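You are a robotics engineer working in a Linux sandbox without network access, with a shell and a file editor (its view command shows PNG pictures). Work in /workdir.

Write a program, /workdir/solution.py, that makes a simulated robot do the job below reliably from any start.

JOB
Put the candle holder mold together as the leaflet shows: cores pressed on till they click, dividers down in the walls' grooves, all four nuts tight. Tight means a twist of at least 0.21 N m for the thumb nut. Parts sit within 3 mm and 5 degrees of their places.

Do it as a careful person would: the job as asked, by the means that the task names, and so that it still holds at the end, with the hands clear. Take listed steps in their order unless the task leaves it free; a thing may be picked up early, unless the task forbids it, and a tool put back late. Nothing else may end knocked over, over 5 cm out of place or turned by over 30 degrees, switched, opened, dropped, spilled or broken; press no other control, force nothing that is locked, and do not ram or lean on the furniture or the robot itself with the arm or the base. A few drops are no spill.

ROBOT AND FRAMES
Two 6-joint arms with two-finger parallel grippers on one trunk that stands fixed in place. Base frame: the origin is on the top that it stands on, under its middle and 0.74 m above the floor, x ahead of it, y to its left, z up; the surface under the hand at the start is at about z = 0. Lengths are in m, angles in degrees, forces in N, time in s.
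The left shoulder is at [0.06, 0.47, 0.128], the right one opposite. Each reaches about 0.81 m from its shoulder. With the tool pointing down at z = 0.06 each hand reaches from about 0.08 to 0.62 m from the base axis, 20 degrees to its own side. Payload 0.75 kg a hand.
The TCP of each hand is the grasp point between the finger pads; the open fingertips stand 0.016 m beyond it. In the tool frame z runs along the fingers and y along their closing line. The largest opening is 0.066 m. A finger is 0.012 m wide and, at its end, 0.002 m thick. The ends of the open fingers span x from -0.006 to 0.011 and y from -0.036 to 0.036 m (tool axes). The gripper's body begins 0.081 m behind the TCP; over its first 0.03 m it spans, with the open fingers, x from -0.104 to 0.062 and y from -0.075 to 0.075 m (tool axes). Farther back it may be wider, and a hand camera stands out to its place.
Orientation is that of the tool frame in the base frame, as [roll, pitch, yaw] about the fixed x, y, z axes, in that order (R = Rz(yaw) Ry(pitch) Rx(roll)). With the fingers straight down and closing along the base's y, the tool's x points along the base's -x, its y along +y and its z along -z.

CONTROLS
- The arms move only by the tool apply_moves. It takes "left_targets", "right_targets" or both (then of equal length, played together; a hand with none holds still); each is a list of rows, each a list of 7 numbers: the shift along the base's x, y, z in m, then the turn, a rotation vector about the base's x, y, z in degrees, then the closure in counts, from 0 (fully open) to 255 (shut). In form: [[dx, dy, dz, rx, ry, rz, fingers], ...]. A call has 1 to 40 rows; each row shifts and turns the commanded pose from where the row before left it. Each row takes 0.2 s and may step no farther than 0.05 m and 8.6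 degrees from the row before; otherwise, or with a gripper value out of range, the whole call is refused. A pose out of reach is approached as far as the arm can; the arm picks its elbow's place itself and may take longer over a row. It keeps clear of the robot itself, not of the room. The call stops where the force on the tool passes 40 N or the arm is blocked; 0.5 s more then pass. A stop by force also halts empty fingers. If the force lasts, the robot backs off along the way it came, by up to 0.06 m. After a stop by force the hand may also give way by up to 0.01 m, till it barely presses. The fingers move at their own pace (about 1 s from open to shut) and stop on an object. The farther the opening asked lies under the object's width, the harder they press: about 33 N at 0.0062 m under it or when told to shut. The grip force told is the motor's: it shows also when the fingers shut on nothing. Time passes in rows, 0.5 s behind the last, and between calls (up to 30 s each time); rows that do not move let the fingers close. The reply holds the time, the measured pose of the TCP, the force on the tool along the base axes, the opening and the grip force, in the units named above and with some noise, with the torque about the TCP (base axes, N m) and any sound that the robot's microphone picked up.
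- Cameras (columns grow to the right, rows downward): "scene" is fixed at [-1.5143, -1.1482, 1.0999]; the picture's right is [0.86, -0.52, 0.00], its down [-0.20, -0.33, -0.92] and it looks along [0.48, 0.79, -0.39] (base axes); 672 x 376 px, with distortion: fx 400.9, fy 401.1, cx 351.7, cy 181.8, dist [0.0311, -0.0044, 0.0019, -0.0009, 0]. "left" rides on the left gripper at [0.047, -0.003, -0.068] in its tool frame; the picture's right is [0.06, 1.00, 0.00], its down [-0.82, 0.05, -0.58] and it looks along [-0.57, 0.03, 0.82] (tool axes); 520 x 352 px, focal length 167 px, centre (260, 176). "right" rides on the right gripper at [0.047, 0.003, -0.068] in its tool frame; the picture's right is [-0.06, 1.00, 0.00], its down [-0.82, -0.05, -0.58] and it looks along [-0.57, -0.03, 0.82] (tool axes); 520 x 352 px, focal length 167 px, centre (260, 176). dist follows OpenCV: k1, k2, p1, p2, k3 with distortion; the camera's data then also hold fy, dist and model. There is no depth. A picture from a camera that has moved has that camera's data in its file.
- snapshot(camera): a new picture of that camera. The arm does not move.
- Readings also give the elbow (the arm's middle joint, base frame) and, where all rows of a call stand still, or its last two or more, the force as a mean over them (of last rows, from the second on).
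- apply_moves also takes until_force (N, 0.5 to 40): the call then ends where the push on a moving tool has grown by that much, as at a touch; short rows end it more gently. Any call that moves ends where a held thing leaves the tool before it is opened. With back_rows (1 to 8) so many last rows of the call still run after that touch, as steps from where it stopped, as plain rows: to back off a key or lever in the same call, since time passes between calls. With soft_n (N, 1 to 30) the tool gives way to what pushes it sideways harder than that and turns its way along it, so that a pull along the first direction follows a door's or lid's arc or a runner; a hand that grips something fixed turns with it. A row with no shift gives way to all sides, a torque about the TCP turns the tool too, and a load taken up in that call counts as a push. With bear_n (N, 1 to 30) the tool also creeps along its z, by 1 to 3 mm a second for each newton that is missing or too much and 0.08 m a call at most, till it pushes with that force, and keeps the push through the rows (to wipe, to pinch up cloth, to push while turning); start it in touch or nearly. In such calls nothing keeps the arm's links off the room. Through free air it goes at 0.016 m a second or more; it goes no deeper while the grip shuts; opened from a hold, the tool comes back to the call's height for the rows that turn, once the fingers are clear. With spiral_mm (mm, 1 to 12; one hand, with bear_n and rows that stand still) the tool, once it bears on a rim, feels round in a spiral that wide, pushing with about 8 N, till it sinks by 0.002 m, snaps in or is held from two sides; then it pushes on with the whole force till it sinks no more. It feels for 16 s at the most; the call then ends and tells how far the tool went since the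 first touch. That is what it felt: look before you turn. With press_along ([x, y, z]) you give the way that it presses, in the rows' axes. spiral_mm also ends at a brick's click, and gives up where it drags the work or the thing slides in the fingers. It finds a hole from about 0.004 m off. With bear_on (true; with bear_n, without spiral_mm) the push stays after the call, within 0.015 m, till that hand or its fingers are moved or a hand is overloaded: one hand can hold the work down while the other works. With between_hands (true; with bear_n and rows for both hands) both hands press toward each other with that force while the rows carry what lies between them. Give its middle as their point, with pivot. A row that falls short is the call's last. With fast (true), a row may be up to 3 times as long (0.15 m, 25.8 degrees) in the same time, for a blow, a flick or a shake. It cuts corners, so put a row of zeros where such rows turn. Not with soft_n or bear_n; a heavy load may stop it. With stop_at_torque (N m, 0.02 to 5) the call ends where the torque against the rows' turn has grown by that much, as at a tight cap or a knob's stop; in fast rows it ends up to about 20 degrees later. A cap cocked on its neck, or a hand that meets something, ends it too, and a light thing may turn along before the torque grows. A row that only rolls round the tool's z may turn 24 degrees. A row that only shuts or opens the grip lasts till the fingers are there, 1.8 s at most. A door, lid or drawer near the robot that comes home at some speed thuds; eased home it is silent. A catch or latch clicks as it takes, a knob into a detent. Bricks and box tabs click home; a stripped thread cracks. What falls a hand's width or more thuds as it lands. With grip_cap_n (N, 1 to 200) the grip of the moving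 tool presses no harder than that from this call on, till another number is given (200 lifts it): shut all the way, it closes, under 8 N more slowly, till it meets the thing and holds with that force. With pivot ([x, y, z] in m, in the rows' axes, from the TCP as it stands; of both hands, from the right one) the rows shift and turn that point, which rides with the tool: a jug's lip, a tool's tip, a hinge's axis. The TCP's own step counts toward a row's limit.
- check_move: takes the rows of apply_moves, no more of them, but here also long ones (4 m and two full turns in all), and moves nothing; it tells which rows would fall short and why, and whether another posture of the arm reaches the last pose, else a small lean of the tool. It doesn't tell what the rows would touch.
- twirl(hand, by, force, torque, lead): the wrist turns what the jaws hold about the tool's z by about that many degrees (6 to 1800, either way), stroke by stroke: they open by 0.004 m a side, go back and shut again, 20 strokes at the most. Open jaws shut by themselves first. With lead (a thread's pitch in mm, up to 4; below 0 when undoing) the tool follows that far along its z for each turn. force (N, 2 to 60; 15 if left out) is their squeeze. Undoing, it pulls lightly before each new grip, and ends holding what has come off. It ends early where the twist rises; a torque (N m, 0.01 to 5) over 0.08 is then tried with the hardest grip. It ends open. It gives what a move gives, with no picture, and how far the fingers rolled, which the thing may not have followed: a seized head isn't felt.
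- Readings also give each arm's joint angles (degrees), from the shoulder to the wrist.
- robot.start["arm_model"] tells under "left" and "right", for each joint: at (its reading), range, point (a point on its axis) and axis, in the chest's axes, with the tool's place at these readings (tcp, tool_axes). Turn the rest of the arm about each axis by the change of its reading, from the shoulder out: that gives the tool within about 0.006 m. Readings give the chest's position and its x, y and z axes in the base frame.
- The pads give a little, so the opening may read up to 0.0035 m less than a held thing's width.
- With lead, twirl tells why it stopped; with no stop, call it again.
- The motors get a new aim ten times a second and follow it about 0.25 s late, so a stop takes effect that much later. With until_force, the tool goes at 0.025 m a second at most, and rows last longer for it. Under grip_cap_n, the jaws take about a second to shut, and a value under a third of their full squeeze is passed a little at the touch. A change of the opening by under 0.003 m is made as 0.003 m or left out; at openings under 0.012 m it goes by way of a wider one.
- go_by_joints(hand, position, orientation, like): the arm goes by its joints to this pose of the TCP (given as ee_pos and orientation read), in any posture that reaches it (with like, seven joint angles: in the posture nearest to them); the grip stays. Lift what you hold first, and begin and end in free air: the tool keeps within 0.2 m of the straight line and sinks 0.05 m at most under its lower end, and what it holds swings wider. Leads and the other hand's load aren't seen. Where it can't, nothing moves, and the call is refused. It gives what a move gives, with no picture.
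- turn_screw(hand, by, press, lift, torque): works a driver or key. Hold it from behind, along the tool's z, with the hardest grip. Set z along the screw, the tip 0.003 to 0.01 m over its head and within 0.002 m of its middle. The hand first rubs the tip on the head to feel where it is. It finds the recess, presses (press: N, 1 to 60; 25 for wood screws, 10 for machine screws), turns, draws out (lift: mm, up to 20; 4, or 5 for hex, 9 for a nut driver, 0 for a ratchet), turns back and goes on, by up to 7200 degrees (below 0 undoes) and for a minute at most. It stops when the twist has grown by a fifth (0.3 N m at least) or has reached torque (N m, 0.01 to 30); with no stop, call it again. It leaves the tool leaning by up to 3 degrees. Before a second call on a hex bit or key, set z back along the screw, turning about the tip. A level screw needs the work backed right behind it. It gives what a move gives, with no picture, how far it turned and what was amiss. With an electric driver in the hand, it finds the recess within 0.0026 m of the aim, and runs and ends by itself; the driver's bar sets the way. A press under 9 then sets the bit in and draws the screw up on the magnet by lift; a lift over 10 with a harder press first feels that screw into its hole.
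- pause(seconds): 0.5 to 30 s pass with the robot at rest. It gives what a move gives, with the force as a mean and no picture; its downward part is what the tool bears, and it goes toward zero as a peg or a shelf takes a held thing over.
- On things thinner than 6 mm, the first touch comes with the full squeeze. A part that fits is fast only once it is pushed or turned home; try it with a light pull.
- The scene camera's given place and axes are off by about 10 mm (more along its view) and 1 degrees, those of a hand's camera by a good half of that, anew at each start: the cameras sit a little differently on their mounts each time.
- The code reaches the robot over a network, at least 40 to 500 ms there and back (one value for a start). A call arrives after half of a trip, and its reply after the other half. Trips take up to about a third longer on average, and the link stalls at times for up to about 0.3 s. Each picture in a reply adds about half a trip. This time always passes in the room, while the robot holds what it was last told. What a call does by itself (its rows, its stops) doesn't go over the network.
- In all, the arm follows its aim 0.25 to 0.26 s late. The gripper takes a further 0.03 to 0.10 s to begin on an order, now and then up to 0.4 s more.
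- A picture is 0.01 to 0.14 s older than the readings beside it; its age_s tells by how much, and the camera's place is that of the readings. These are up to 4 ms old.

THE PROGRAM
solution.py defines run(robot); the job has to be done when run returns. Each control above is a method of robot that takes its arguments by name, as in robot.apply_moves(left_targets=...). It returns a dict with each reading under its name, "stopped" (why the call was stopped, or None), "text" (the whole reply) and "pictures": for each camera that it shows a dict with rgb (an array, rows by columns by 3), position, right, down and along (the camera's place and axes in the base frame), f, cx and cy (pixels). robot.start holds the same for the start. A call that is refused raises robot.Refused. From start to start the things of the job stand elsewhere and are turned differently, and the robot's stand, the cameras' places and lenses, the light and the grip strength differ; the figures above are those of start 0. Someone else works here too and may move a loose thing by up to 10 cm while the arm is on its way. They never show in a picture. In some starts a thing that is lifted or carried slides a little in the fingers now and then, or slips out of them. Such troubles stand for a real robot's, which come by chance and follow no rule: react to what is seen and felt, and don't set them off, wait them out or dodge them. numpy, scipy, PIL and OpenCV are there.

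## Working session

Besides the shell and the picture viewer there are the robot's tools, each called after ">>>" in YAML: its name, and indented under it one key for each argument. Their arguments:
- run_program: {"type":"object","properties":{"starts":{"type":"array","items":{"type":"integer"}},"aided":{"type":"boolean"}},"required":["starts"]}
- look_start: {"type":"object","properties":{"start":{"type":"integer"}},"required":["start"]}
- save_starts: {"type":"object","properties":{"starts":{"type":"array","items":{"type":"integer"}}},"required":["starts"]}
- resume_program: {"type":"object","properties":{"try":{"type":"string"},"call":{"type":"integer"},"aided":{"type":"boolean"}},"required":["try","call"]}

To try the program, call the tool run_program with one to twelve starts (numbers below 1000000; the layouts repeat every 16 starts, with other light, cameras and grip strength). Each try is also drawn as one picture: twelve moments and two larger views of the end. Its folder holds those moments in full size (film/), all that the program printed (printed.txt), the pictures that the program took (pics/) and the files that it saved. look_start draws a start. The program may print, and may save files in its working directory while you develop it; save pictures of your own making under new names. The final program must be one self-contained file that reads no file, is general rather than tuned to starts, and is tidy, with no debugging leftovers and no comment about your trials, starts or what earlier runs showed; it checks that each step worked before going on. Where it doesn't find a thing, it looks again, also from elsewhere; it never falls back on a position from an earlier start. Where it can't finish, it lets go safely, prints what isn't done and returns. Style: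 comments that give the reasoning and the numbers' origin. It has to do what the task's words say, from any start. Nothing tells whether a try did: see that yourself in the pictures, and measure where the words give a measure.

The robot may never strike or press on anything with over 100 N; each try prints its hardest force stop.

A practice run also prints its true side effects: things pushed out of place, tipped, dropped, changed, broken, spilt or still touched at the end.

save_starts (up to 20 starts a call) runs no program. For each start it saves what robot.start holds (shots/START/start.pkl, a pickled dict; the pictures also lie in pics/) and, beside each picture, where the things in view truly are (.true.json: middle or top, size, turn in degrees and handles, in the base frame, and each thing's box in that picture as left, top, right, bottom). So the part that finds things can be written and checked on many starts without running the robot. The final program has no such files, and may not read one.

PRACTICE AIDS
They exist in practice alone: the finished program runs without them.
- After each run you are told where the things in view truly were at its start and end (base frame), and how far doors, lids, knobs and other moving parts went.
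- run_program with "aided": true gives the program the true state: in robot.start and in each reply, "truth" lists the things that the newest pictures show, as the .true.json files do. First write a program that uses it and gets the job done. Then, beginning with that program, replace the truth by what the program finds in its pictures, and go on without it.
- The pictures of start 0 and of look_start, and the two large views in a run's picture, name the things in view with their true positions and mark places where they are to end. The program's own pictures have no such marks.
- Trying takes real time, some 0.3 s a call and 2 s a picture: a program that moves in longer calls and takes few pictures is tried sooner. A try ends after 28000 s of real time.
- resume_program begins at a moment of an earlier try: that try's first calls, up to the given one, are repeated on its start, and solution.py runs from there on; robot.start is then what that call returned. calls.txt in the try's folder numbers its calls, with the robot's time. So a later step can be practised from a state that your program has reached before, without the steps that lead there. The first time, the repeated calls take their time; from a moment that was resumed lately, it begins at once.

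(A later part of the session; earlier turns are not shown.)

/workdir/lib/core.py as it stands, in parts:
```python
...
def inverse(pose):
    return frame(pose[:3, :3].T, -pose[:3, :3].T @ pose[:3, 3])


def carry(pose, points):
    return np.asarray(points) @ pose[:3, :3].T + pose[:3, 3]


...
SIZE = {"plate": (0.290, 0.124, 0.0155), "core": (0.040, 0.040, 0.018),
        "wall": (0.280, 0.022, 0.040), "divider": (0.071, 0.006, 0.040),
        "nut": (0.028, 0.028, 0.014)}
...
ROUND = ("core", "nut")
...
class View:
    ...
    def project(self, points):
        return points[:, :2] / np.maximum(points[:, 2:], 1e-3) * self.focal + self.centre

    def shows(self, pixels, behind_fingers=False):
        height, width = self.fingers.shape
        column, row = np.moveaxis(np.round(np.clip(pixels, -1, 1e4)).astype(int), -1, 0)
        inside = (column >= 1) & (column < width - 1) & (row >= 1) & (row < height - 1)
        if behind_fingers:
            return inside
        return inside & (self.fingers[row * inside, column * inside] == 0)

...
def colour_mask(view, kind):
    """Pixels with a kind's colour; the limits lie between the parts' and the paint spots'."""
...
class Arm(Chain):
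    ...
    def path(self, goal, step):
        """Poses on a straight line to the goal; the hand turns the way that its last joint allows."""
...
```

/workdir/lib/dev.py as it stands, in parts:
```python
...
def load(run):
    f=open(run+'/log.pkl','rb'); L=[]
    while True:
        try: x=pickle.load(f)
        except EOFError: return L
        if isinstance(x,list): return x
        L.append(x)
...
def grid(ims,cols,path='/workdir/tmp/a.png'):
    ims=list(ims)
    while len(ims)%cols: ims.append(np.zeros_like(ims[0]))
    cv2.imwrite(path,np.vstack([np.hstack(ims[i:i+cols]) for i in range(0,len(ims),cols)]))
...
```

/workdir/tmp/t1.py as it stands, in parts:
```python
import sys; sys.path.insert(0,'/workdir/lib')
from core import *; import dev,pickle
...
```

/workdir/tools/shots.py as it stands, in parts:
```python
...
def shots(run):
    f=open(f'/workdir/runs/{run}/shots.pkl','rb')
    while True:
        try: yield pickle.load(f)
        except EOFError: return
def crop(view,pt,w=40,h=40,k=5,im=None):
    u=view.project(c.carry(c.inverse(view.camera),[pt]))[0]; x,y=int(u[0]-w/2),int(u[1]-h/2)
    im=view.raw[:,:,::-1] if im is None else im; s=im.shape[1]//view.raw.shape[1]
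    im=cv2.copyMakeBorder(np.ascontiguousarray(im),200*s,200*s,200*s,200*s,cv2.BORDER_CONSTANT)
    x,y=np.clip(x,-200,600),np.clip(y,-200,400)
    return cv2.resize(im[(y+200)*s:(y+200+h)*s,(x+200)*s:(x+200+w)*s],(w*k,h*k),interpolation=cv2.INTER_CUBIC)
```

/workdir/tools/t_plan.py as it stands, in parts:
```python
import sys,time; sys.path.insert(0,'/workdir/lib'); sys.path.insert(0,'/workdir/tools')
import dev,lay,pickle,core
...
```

>>> run_program:
  starts: [45,46,47,48,49,50]
  aided: true

```text
start 45: the program ran to its end; ended at 356 s after 155 calls; force stops 0; side effects: none; picture: runs/019_start45/film.png
truly, at the start (base frame, m): mold base plate middle [0.229, -0.04, 0.038], turned -136.0 degrees; grooved mold wall middle [0.283, 0.155, 0.02], turned 0.0 degrees; grooved mold wall middle [0.291, 0.277, 0.02], turned -170.0 degrees; mold divider middle [0.271, -0.255, 0.026], turned -90.0 degrees; mold divider middle [0.307, -0.255, 0.026], turned -90.0 degrees; mold divider middle [0.343, -0.255, 0.026], turned -90.0 degrees; mold divider middle [0.379, -0.255, 0.026], turned -90.0 degrees; round mold core middle [0.418, 0.364, 0.009], turned 5.0 degrees; round mold core middle [0.487, -0.129, 0.009], turned -101.0 degrees; round mold core middle [0.47, 0.022, 0.009], turned -107.0 degrees; thumb nut middle [0.495, -0.232, 0.007], turned 122.0 degrees; thumb nut middle [0.427, -0.267, 0.007], turned -125.0 degrees; thumb nut middle [0.251, -0.395, 0.007], turned -71.0 degrees; thumb nut middle [0.506, -0.297, 0.007], turned 148.0 degrees; poured mosaic piece middle [0.366, 0.456, 0.008], turned -75.0 degrees; poured mosaic piece middle [0.463, 0.456, 0.008], turned -140.0 degrees
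truly, at the end (base frame, m): mold base plate middle [0.229, -0.04, 0.038], turned -136.0 degrees; grooved mold wall middle [0.118, 0.215, 0.011], turned -2.0 degrees; grooved mold wall middle [0.291, 0.277, 0.02], turned -170.0 degrees; mold divider middle [0.271, -0.267, 0.026], turned -90.0 degrees; mold divider middle [0.201, -0.122, 0.02], turned 84.0 degrees; mold divider middle [0.343, -0.255, 0.026], turned -90.0 degrees; mold divider middle [0.379, -0.255, 0.026], turned -90.0 degrees; round mold core middle [0.131, 0.133, 0.009], turned 30.0 degrees; round mold core middle [0.487, -0.129, 0.009], turned -101.0 degrees; round mold core middle [0.47, 0.022, 0.009], turned -107.0 degrees; thumb nut middle [0.495, -0.232, 0.007], turned 122.0 degrees; thumb nut middle [0.427, -0.267, 0.007], turned -125.0 degrees; thumb nut middle [0.252, -0.021, 0.024], turned 20.0 degrees; thumb nut middle [0.506, -0.297, 0.007], turned 148.0 degrees; poured mosaic piece middle [0.26, 0.454, 0.008], turned -120.0 degrees; large mixing cup middle [0.62, -0.49, 0.054], turned 131.0 degrees

start 46: the program ran to its end; ended at 376 s after 167 calls; force stops 0; side effects: none; picture: runs/019_start46/film.png
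truly, at the start (base frame, m): mold base plate middle [0.247, 0.062, 0.038], turned -22.0 degrees; grooved mold wall middle [0.357, 0.208, 0.02], turned -178.0 degrees; grooved mold wall middle [0.478, 0.332, 0.02], turned -12.0 degrees; mold divider middle [0.271, -0.255, 0.026], turned -90.0 degrees; mold divider middle [0.307, -0.255, 0.026], turned -90.0 degrees; mold divider middle [0.343, -0.255, 0.026], turned -90.0 degrees; mold divider middle [0.379, -0.255, 0.026], turned -90.0 degrees; round mold core middle [0.307, -0.152, 0.009], turned 72.0 degrees; round mold core middle [0.454, -0.034, 0.009], turned 52.0 degrees; round mold core middle [0.375, -0.133, 0.009], turned -174.0 degrees; thumb nut middle [0.493, -0.31, 0.007], turned 152.0 degrees; thumb nut middle [0.368, -0.356, 0.007], turned -26.0 degrees; thumb nut middle [0.158, -0.199, 0.007], turned 105.0 degrees; thumb nut middle [0.231, -0.119, 0.007], turned -169.0 degrees; poured mosaic piece middle [0.366, 0.456, 0.008], turned -75.0 degrees; poured mosaic piece middle [0.463, 0.456, 0.008], turned -140.0 degrees
truly, at the end (base frame, m): mold base plate middle [0.247, 0.062, 0.038], turned -22.0 degrees; grooved mold wall middle [0.357, 0.208, 0.02], turned -178.0 degrees; grooved mold wall middle [0.475, 0.318, 0.02], turned -14.0 degrees; mold divider middle [0.286, -0.254, 0.024], turned -90.0 degrees; mold divider middle [0.309, -0.255, 0.026], turned -90.0 degrees; mold divider middle [0.443, -0.224, 0.003], turned 178.0 degrees; mold divider middle [0.379, -0.255, 0.026], turned -90.0 degrees; round mold core middle [0.307, -0.152, 0.009], turned 72.0 degrees; round mold core middle [0.454, -0.034, 0.009], turned 52.0 degrees; round mold core middle [0.15, -0.277, 0.009], turned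 131.0 degrees; thumb nut middle [0.493, -0.31, 0.007], turned 152.0 degrees; thumb nut middle [0.376, -0.134, 0.007], turned -170.0 degrees; thumb nut middle [0.158, -0.199, 0.007], turned 105.0 degrees; thumb nut middle [0.231, -0.119, 0.007], turned -169.0 degrees; poured mosaic piece middle [0.26, 0.454, 0.008], turned -120.0 degrees; poured mosaic piece middle [0.366, 0.456, 0.008], turned -75.0 degrees

start 47: the program ran to its end; ended at 376 s after 161 calls; force stops 0; side effects: none; picture: runs/019_start47/film.png
truly, at the start (base frame, m): mold base plate middle [0.34, 0.03, 0.038], turned -90.0 degrees; grooved mold wall middle [0.276, 0.254, 0.02], turned 165.0 degrees; grooved mold wall middle [0.514, 0.36, 0.02], turned -7.0 degrees; mold divider middle [0.271, -0.205, 0.026], turned -90.0 degrees; mold divider middle [0.307, -0.205, 0.026], turned -90.0 degrees; mold divider middle [0.343, -0.205, 0.026], turned -90.0 degrees; mold divider middle [0.379, -0.205, 0.026], turned -90.0 degrees; round mold core middle [0.467, -0.05, 0.009], turned 86.0 degrees; round mold core middle [0.454, 0.138, 0.009], turned -52.0 degrees; round mold core middle [0.22, 0.068, 0.009], turned -146.0 degrees; thumb nut middle [0.102, -0.126, 0.007], turned 128.0 degrees; thumb nut middle [0.55, -0.258, 0.007], turned 38.0 degrees; thumb nut middle [0.305, -0.374, 0.007], turned 97.0 degrees; thumb nut middle [0.208, -0.102, 0.007], turned -100.0 degrees; large mixing cup middle [0.62, -0.44, 0.054], turned 131.0 degrees; leaflet middle [0.615, 0.082, 0.133], turned -90.0 degrees
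truly, at the end (base frame, m): mold base plate middle [0.34, 0.03, 0.038], turned -90.0 degrees; grooved mold wall middle [0.276, 0.254, 0.02], turned 165.0 degrees; grooved mold wall middle [0.16, 0.07, 0.011], turned 86.0 degrees; mold divider middle [0.169, -0.23, 0.003], turned -45.0 degrees; mold divider middle [0.307, -0.205, 0.026], turned -90.0 degrees; round mold core middle [0.467, -0.05, 0.009], turned 86.0 degrees; round mold core middle [0.454, 0.138, 0.009], turned -52.0 degrees; round mold core middle [0.241, 0.132, 0.009], turned -114.0 degrees; thumb nut middle [0.126, -0.198, 0.007], turned 42.0 degrees; thumb nut middle [0.55, -0.258, 0.007], turned 38.0 degrees; thumb nut middle [0.305, -0.374, 0.007], turned 97.0 degrees; thumb nut middle [0.208, -0.102, 0.007], turned -100.0 degrees; poured mosaic piece middle [0.26, 0.504, 0.008], turned -120.0 degrees; poured mosaic piece middle [0.366, 0.506, 0.008], turned -75.0 degrees; poured mosaic piece middle [0.26, 0.605, 0.008], turned -20.0 degrees; poured mosaic piece middle [0.367, 0.607, 0.008], turned -50.0 degrees

start 48: the program ran to its end; ended at 386 s after 167 calls; force stops 0; side effects: none; picture: runs/019_start48/film.png
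truly, at the start (base frame, m): mold base plate middle [0.207, -0.013, 0.038], turned 108.0 degrees; grooved mold wall middle [0.295, 0.182, 0.02], turned -177.0 degrees; grooved mold wall middle [0.304, 0.31, 0.02], turned -5.0 degrees; mold divider middle [0.271, -0.255, 0.026], turned -90.0 degrees; mold divider middle [0.307, -0.255, 0.026], turned -90.0 degrees; mold divider middle [0.343, -0.255, 0.026], turned -90.0 degrees; mold divider middle [0.379, -0.255, 0.026], turned -90.0 degrees; round mold core middle [0.41, -0.001, 0.009], turned -30.0 degrees; round mold core middle [0.44, -0.092, 0.009], turned -66.0 degrees; round mold core middle [0.451, -0.343, 0.009], turned 169.0 degrees; thumb nut middle [0.422, -0.172, 0.007], turned -160.0 degrees; thumb nut middle [0.55, -0.283, 0.007], turned 177.0 degrees; thumb nut middle [0.487, -0.197, 0.007], turned 72.0 degrees; thumb nut middle [0.363, -0.325, 0.007], turned 110.0 degrees; poured mosaic piece middle [0.366, 0.456, 0.008], turned -75.0 degrees; poured mosaic piece middle [0.463, 0.456, 0.008], turned -140.0 degrees
truly, at the end (base frame, m): mold base plate middle [0.207, -0.013, 0.038], turned 108.0 degrees; grooved mold wall middle [0.295, 0.182, 0.02], turned -177.0 degrees; grooved mold wall middle [0.189, 0.293, 0.011], turned -1.0 degrees; mold divider middle [0.286, -0.253, 0.024], turned -90.0 degrees; mold divider middle [0.309, -0.255, 0.026], turned -90.0 degrees; mold divider middle [0.14, -0.289, 0.003], turned -46.0 degrees; mold divider middle [0.379, -0.255, 0.026], turned -90.0 degrees; round mold core middle [0.41, -0.001, 0.009], turned -30.0 degrees; round mold core middle [0.44, -0.092, 0.009], turned -66.0 degrees; round mold core middle [0.225, -0.02, 0.03], turned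 -144.0 degrees; thumb nut middle [0.408, -0.177, 0.007], turned 165.0 degrees; thumb nut middle [0.55, -0.283, 0.007], turned 177.0 degrees; thumb nut middle [0.487, -0.197, 0.007], turned 72.0 degrees; thumb nut middle [0.363, -0.325, 0.007], turned 110.0 degrees; poured mosaic piece middle [0.26, 0.454, 0.008], turned -120.0 degrees; poured mosaic piece middle [0.366, 0.456, 0.008], turned -75.0 degrees

start 49: the program ran to its end; ended at 425 s after 200 calls; force stops 0; side effects: none; picture: runs/019_start49/film.png
truly, at the start (base frame, m): mold base plate middle [0.287, -0.069, 0.038], turned -87.0 degrees; grooved mold wall middle [0.205, 0.147, 0.02], turned -180.0 degrees; grooved mold wall middle [0.387, 0.281, 0.02], turned 174.0 degrees; mold divider middle [0.221, -0.305, 0.026], turned -90.0 degrees; mold divider middle [0.257, -0.305, 0.026], turned -90.0 degrees; mold divider middle [0.293, -0.305, 0.026], turned -90.0 degrees; mold divider middle [0.329, -0.305, 0.026], turned -90.0 degrees; round mold core middle [0.397, 0.072, 0.009], turned 11.0 degrees; round mold core middle [0.41, -0.193, 0.009], turned 99.0 degrees; round mold core middle [0.131, -0.225, 0.009], turned -131.0 degrees; thumb nut middle [0.498, -0.378, 0.007], turned -177.0 degrees; thumb nut middle [0.39, -0.479, 0.007], turned 174.0 degrees; thumb nut middle [0.331, -0.398, 0.007], turned -61.0 degrees; thumb nut middle [0.11, -0.344, 0.007], turned -104.0 degrees; poured mosaic piece middle [0.412, 0.508, 0.008], turned -55.0 degrees; poured mosaic piece middle [0.413, 0.406, 0.008], turned -140.0 degrees
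truly, at the end (base frame, m): mold base plate middle [0.287, -0.069, 0.038], turned -87.0 degrees; grooved mold wall middle [0.205, 0.113, 0.011], turned 175.0 degrees; grooved mold wall middle [0.244, -0.071, 0.037], turned -87.0 degrees; mold divider middle [0.183, -0.304, 0.003], turned -88.0 degrees; mold divider middle [0.257, -0.305, 0.026], turned -90.0 degrees; mold divider middle [0.293, -0.305, 0.026], turned -90.0 degrees; mold divider middle [0.123, -0.104, 0.003], turned -45.0 degrees; round mold core middle [0.397, 0.072, 0.009], turned 11.0 degrees; round mold core middle [0.473, -0.282, 0.009], turned 31.0 degrees; round mold core middle [0.287, -0.069, 0.026], turned -151.0 degrees; thumb nut middle [0.318, -0.111, 0.024], turned -152.0 degrees; thumb nut middle [0.11, -0.344, 0.007], turned -104.0 degrees; poured mosaic piece middle [0.21, 0.404, 0.008], turned -120.0 degrees; poured mosaic piece middle [0.316, 0.406, 0.008], turned -75.0 degrees; poured mosaic piece middle [0.317, 0.507, 0.008], turned -50.0 degrees; leaflet middle [0.593, -0.076, 0.133], turned -91.0 degrees

start 50: the program ran to its end; ended at 478 s after 225 calls; force stops 0; side effects: none; picture: runs/019_start50/film.png
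truly, at the start (base frame, m): mold base plate middle [0.189, 0.044, 0.038], turned 80.0 degrees; grooved mold wall middle [0.339, 0.265, 0.02], turned 178.0 degrees; grooved mold wall middle [0.435, 0.343, 0.02], turned -1.0 degrees; mold divider middle [0.221, -0.205, 0.026], turned -90.0 degrees; mold divider middle [0.257, -0.205, 0.026], turned -90.0 degrees; mold divider middle [0.293, -0.205, 0.026], turned -90.0 degrees; mold divider middle [0.329, -0.205, 0.026], turned -90.0 degrees; round mold core middle [0.429, 0.422, 0.009], turned -136.0 degrees; round mold core middle [0.354, -0.067, 0.009], turned 105.0 degrees; round mold core middle [0.343, 0.205, 0.009], turned 74.0 degrees; thumb nut middle [0.42, 0.024, 0.007], turned 124.0 degrees; thumb nut middle [0.2, -0.283, 0.007], turned 71.0 degrees; thumb nut middle [0.444, -0.367, 0.007], turned 90.0 degrees; thumb nut middle [0.14, -0.188, 0.007], turned 177.0 degrees; leaflet middle [0.576, -0.004, 0.133], turned -90.0 degrees; large mixing cup middle [0.62, -0.36, 0.054], turned -86.0 degrees
truly, at the end (base frame, m): mold base plate middle [0.189, 0.044, 0.038], turned 80.0 degrees; grooved mold wall middle [0.34, 0.298, 0.011], turned 173.0 degrees; grooved mold wall middle [0.147, 0.053, 0.037], turned -100.0 degrees; mold divider middle [0.221, -0.206, 0.026], turned -90.0 degrees; mold divider middle [0.257, -0.205, 0.026], turned -90.0 degrees; mold divider middle [0.293, -0.205, 0.026], turned -90.0 degrees; mold divider middle [0.206, 0.007, 0.02], turned 157.0 degrees; round mold core middle [0.429, 0.422, 0.009], turned -136.0 degrees; round mold core middle [0.177, -0.024, 0.026], turned 134.0 degrees; round mold core middle [0.403, 0.289, 0.031], turned 135.0 degrees; thumb nut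 middle [0.42, 0.024, 0.007], turned 124.0 degrees; thumb nut middle [0.23, 0.032, 0.027], turned -23.0 degrees; thumb nut middle [0.444, -0.367, 0.007], turned 90.0 degrees; thumb nut middle [0.14, -0.188, 0.007], turned 177.0 degrees; leaflet middle [0.576, -0.004, 0.133], turned -90.0 degrees; large mixing cup middle [0.57, -0.44, 0.054], turned 131.0 degrees
```

```bash
cd /workdir && for s in 45 46 47 48 49 50; do echo == $s; grep -E 'FALLEN|TROUBLE|Traceback|NO SPOT|Error' runs/019_start$s/log.txt | sed -E "s/'size': \[[^]]*\], //; s/'name': //; s/'//g" | cut -c1-150; done; cat > tmp/t3.py <<'E'
import sys; sys.path.insert(0,'/workdir/lib'); sys.path.insert(0,'/workdir/tools')
from core import *; import dev,pickle,shots
ims=[]
for s in range(45,51):
    b,V,near=pickle.load(open(f'runs/019_start{s}/scene.pkl','rb'))
    for k,t,W in near:
        if W: im=shots.crop(W[len(W)//2],t['centre'],130,110,2); cv2.putText(im,f"{s} {k} {t['tilt']}",(3,14),0,.5,(0,0,0),2); ims.append(im)
dev.grid(ims,6)
E
python3 tmp/t3.py
```

```text
== 45
[123] FALLEN {grooved mold wall, centre: [0.118, 0.215, 0.011], yaw: -2.0, tilt: 90, foot_top_z: [0.0, 0.022]}
[129] FALLEN {mold divider, centre: [0.271, -0.267, 0.026], yaw: -90.0, tilt: 0, foot_top_z: [0.006, 0.046]}
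[136] FALLEN {mold divider, centre: [0.201, -0.122, 0.02], yaw: 84.0, tilt: 90, foot_top_z: [0.017, 0.023]}
[142] FALLEN {thumb nut, centre: [0.252, -0.021, 0.024], yaw: 20.0, tilt: 0, foot_top_z: [0.017, 0.031]}
[148] FALLEN {round mold core, centre: [0.131, 0.133, 0.009], yaw: 30.0, tilt: 0, foot_top_z: [0.0, 0.018]}
== 46
[124] FALLEN {grooved mold wall, centre: [0.475, 0.318, 0.02], yaw: -14.0, tilt: 0, foot_top_z: [0.0, 0.04]}
[130] FALLEN {mold divider, centre: [0.286, -0.254, 0.024], yaw: -90.0, tilt: 75, foot_top_z: [0.016, 0.032]}
[137] FALLEN {mold divider, centre: [0.309, -0.255, 0.026], yaw: -90.0, tilt: 11, foot_top_z: [0.006, 0.046]}
[143] FALLEN {mold divider, centre: [0.443, -0.224, 0.003], yaw: 178.0, tilt: 90, foot_top_z: [0.0, 0.006]}
[149] FALLEN {mold divider, centre: [0.379, -0.255, 0.026], yaw: -90.0, tilt: 0, foot_top_z: [0.006, 0.046]}
[155] FALLEN {round mold core, centre: [0.15, -0.277, 0.009], yaw: 131.0, tilt: 0, foot_top_z: [0.0, 0.018]}
[161] FALLEN {thumb nut, centre: [0.376, -0.134, 0.007], yaw: -170.0, tilt: 180, foot_top_z: [0.0, 0.014]}
== 47
[122] FALLEN {grooved mold wall, centre: [0.16, 0.07, 0.011], yaw: 86.0, tilt: 90, foot_top_z: [0.0, 0.022]}
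[128] FALLEN {mold divider, centre: [0.169, -0.23, 0.003], yaw: -45.0, tilt: 90, foot_top_z: [0.0, 0.006]}
[135] FALLEN {mold divider, centre: [0.341, -0.205, 0.026], yaw: -90.0, tilt: 10, foot_top_z: [0.006, 0.046]}
[141] FALLEN {mold divider, centre: [0.371, -0.2, 0.021], yaw: -91.0, tilt: 90, foot_top_z: [0.018, 0.024]}
[147] FALLEN {round mold core, centre: [0.241, 0.132, 0.009], yaw: -114.0, tilt: 180, foot_top_z: [0.0, 0.018]}
[154] FALLEN {thumb nut, centre: [0.126, -0.198, 0.007], yaw: 42.0, tilt: 0, foot_top_z: [0.0, 0.014]}
== 48
[122] FALLEN {grooved mold wall, centre: [0.189, 0.293, 0.011], yaw: -1.0, tilt: 90, foot_top_z: [0.0, 0.022]}
[128] FALLEN {mold divider, centre: [0.286, -0.253, 0.024], yaw: -90.0, tilt: 75, foot_top_z: [0.016, 0.032]}
[135] FALLEN {mold divider, centre: [0.309, -0.255, 0.026], yaw: -90.0, tilt: 11, foot_top_z: [0.006, 0.046]}
[141] FALLEN {mold divider, centre: [0.14, -0.289, 0.003], yaw: -46.0, tilt: 90, foot_top_z: [0.0, 0.006]}
[147] FALLEN {mold divider, centre: [0.379, -0.255, 0.026], yaw: -90.0, tilt: 0, foot_top_z: [0.006, 0.046]}
[154] FALLEN {round mold core, centre: [0.225, -0.02, 0.03], yaw: -144.0, tilt: 14, foot_top_z: [0.015, 0.046]}
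[160] FALLEN {thumb nut, centre: [0.408, -0.177, 0.007], yaw: 165.0, tilt: 0, foot_top_z: [0.0, 0.014]}
== 49
[117] TROUBLE the right arm stopped: stopped in row 33 (right hand): the held thing left the tool; the commanded pose is now the measured one
[174] FALLEN {grooved mold wall, centre: [0.205, 0.113, 0.011], yaw: 175.0, tilt: 90, foot_top_z: [0.0, 0.022]}
[180] FALLEN {mold divider, centre: [0.183, -0.304, 0.003], yaw: -88.0, tilt: 90, foot_top_z: [0.0, 0.006]}
[187] FALLEN {mold divider, centre: [0.123, -0.104, 0.003], yaw: -45.0, tilt: 90, foot_top_z: [0.0, 0.006]}
[193] FALLEN {round mold core, centre: [0.473, -0.282, 0.009], yaw: 31.0, tilt: 0, foot_top_z: [0.0, 0.018]}
[193] FALLEN {thumb nut, centre: [0.318, -0.111, 0.024], yaw: -152.0, tilt: 0, foot_top_z: [0.017, 0.031]}
== 50
[192] FALLEN {grooved mold wall, centre: [0.34, 0.298, 0.011], yaw: 173.0, tilt: 90, foot_top_z: [0.0, 0.022]}
[198] FALLEN {mold divider, centre: [0.221, -0.206, 0.026], yaw: -90.0, tilt: 0, foot_top_z: [0.006, 0.046]}
[205] FALLEN {mold divider, centre: [0.206, 0.007, 0.02], yaw: 157.0, tilt: 90, foot_top_z: [0.017, 0.023]}
[212] FALLEN {round mold core, centre: [0.403, 0.289, 0.031], yaw: 135.0, tilt: 0, foot_top_z: [0.022, 0.04]}
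[218] FALLEN {thumb nut, centre: [0.23, 0.032, 0.027], yaw: -23.0, tilt: 14, foot_top_z: [0.017, 0.038]}
```

View /workdir/tmp/a.png

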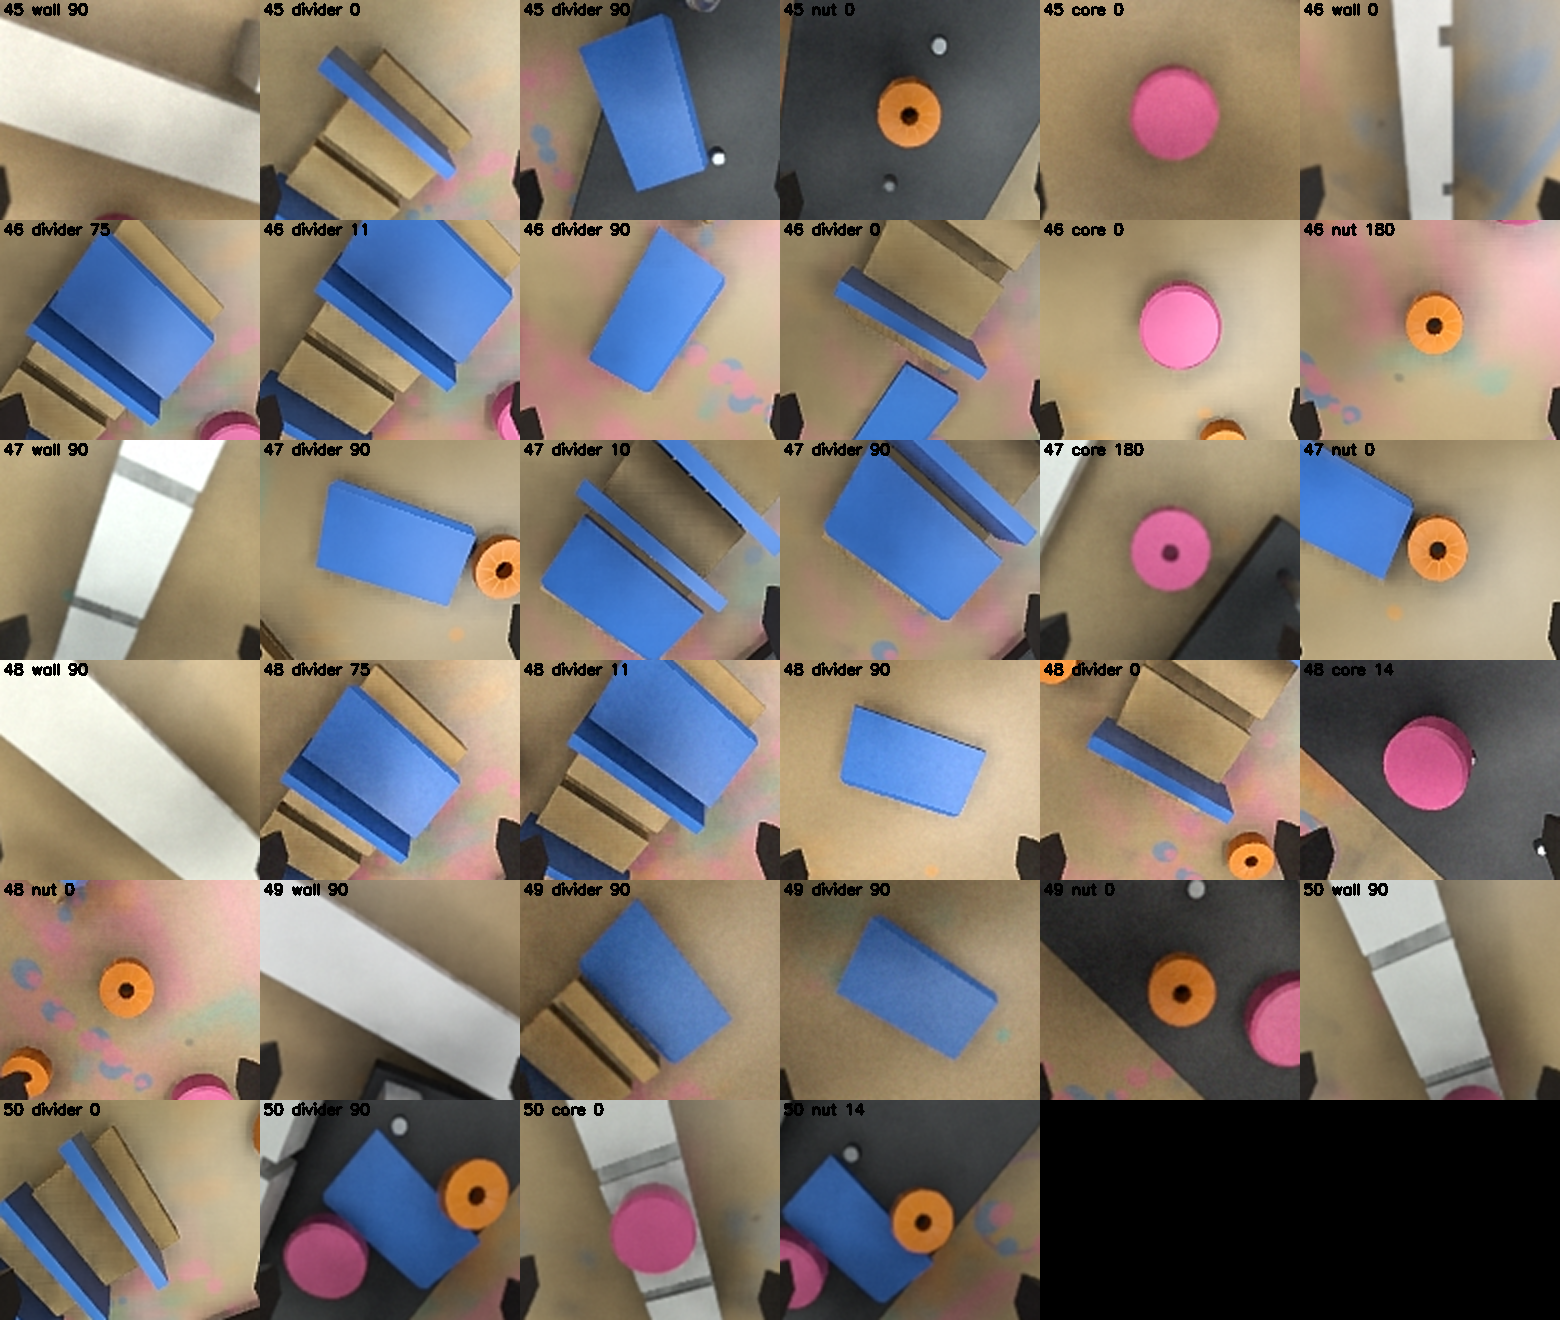

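```bash
cd /workdir
cat > src/c_w_fallen.py <<'E'
E
rm src/c_w_fallen.py; cat > tmp/fallen.py <<'E'


# -------------------------------------------------------------------- fallen parts

def skin(kind, count=80):
    """Points spread evenly over a part's surface, about its middle, and their outward normals,
    each as long as the area that the point stands for."""
    half, points, normals = np.array(SIZE[kind]) / 2, [], []
    square = 2 * ((np.arange(count)[:, None] + 0.5) * [1 / count, (5 ** 0.5 - 1) / 2] % 1) - 1
    for axis in range(3):
        for side in (-1, 1):
            face, normal = np.insert(square, axis, side, axis=1), np.insert(0 * square, axis, side, axis=1)
            if kind in ROUND:
                radius = np.linalg.norm(face[:, :2], axis=1, keepdims=True)
                normal[:, :2] = (axis < 2) * face[:, :2] / radius
                face[:, :2] *= np.abs(face[:, :2]).max(axis=1, keepdims=True) / radius
            points.append(face * half)
            normals.append(normal * 4 * half.prod() / half[axis] / count)
    return np.concatenate(points), np.concatenate(normals)


def unexplained(view, kind, parts):
    """For each pixel 1 where a kind's colour shows on none of the parts, -1 where another
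    colour does, and 0 where the fingers or the parts may hide it."""
    evidence = np.where(colour_mask(view, kind), 1, -1).astype(np.float32)
    for part in parts:
        points = carry(inverse(view.camera) @ part.middle(), skin(part.kind)[0])
        if part.kind != "plate" and np.any(points[:, 2] > 0.02):
            cover = np.zeros_like(view.fingers)
            cv2.fillConvexPoly(cover, cv2.convexHull(np.int32(view.project(points[points[:, 2] > 0.02]))), 1)
            cover = cv2.dilate(cover, np.ones((5, 5), np.uint8)) > 0
            evidence[cover] = np.maximum(evidence[cover], 0) * (part.kind != kind)
    evidence[view.fingers > 0] = 0
    return evidence


class Silhouettes:
    """Finds a part in any attitude, as the one that covers most of its colour in some views."""

    def __init__(self, kind, views, around):
        self.kind, self.half = kind, np.array(SIZE[kind]) / 2
        self.points, self.normals = map(np.float32, skin(kind))
        self.images = {view: unexplained(view, kind, around) for view in views}
        self.random = np.random.default_rng(0)

    def cover(self, views, rotations, middles):
        """For each pose, the area seen with the colour less that seen without it, and their sum."""
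        score, area = 0, 1e-9
        for view in views:
            into = view.camera[:3, :3]
            axes, offsets = np.float32(np.swapaxes(rotations, 1, 2) @ into), (middles - view.camera[:3, 3]) @ into
            points = self.points @ axes + np.float32(offsets[:, None])
            rays = offsets / np.linalg.norm(offsets, axis=1, keepdims=True)
            shown = np.maximum(-np.float32((axes @ rays[..., None])[..., 0]) @ self.normals.T, 0)
            pixels = view.project(points.reshape(-1, 3)).reshape(len(middles), -1, 2)
            evidence = cv2.remap(self.images[view], np.float32(pixels), None, cv2.INTER_LINEAR)
            score, area = score + np.sum(shown * evidence, axis=1), area + np.sum(shown * np.abs(evidence), axis=1)
        return score, area

    def climb(self, rotations, middle, shift, angle):
        """The best pose of the middle that random steps, ever shorter, reach from these attitudes;
        and the share of its silhouettes that shows the colour."""
        views = sorted(self.images, key=lambda view: np.linalg.norm(view.camera[:3, 3] - middle))
        views = [view for view in views
                 if view.shows(view.project(carry(inverse(view.camera), [middle])))[0]][:5]
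        ...
E
echo
```

```text
(no output)
```

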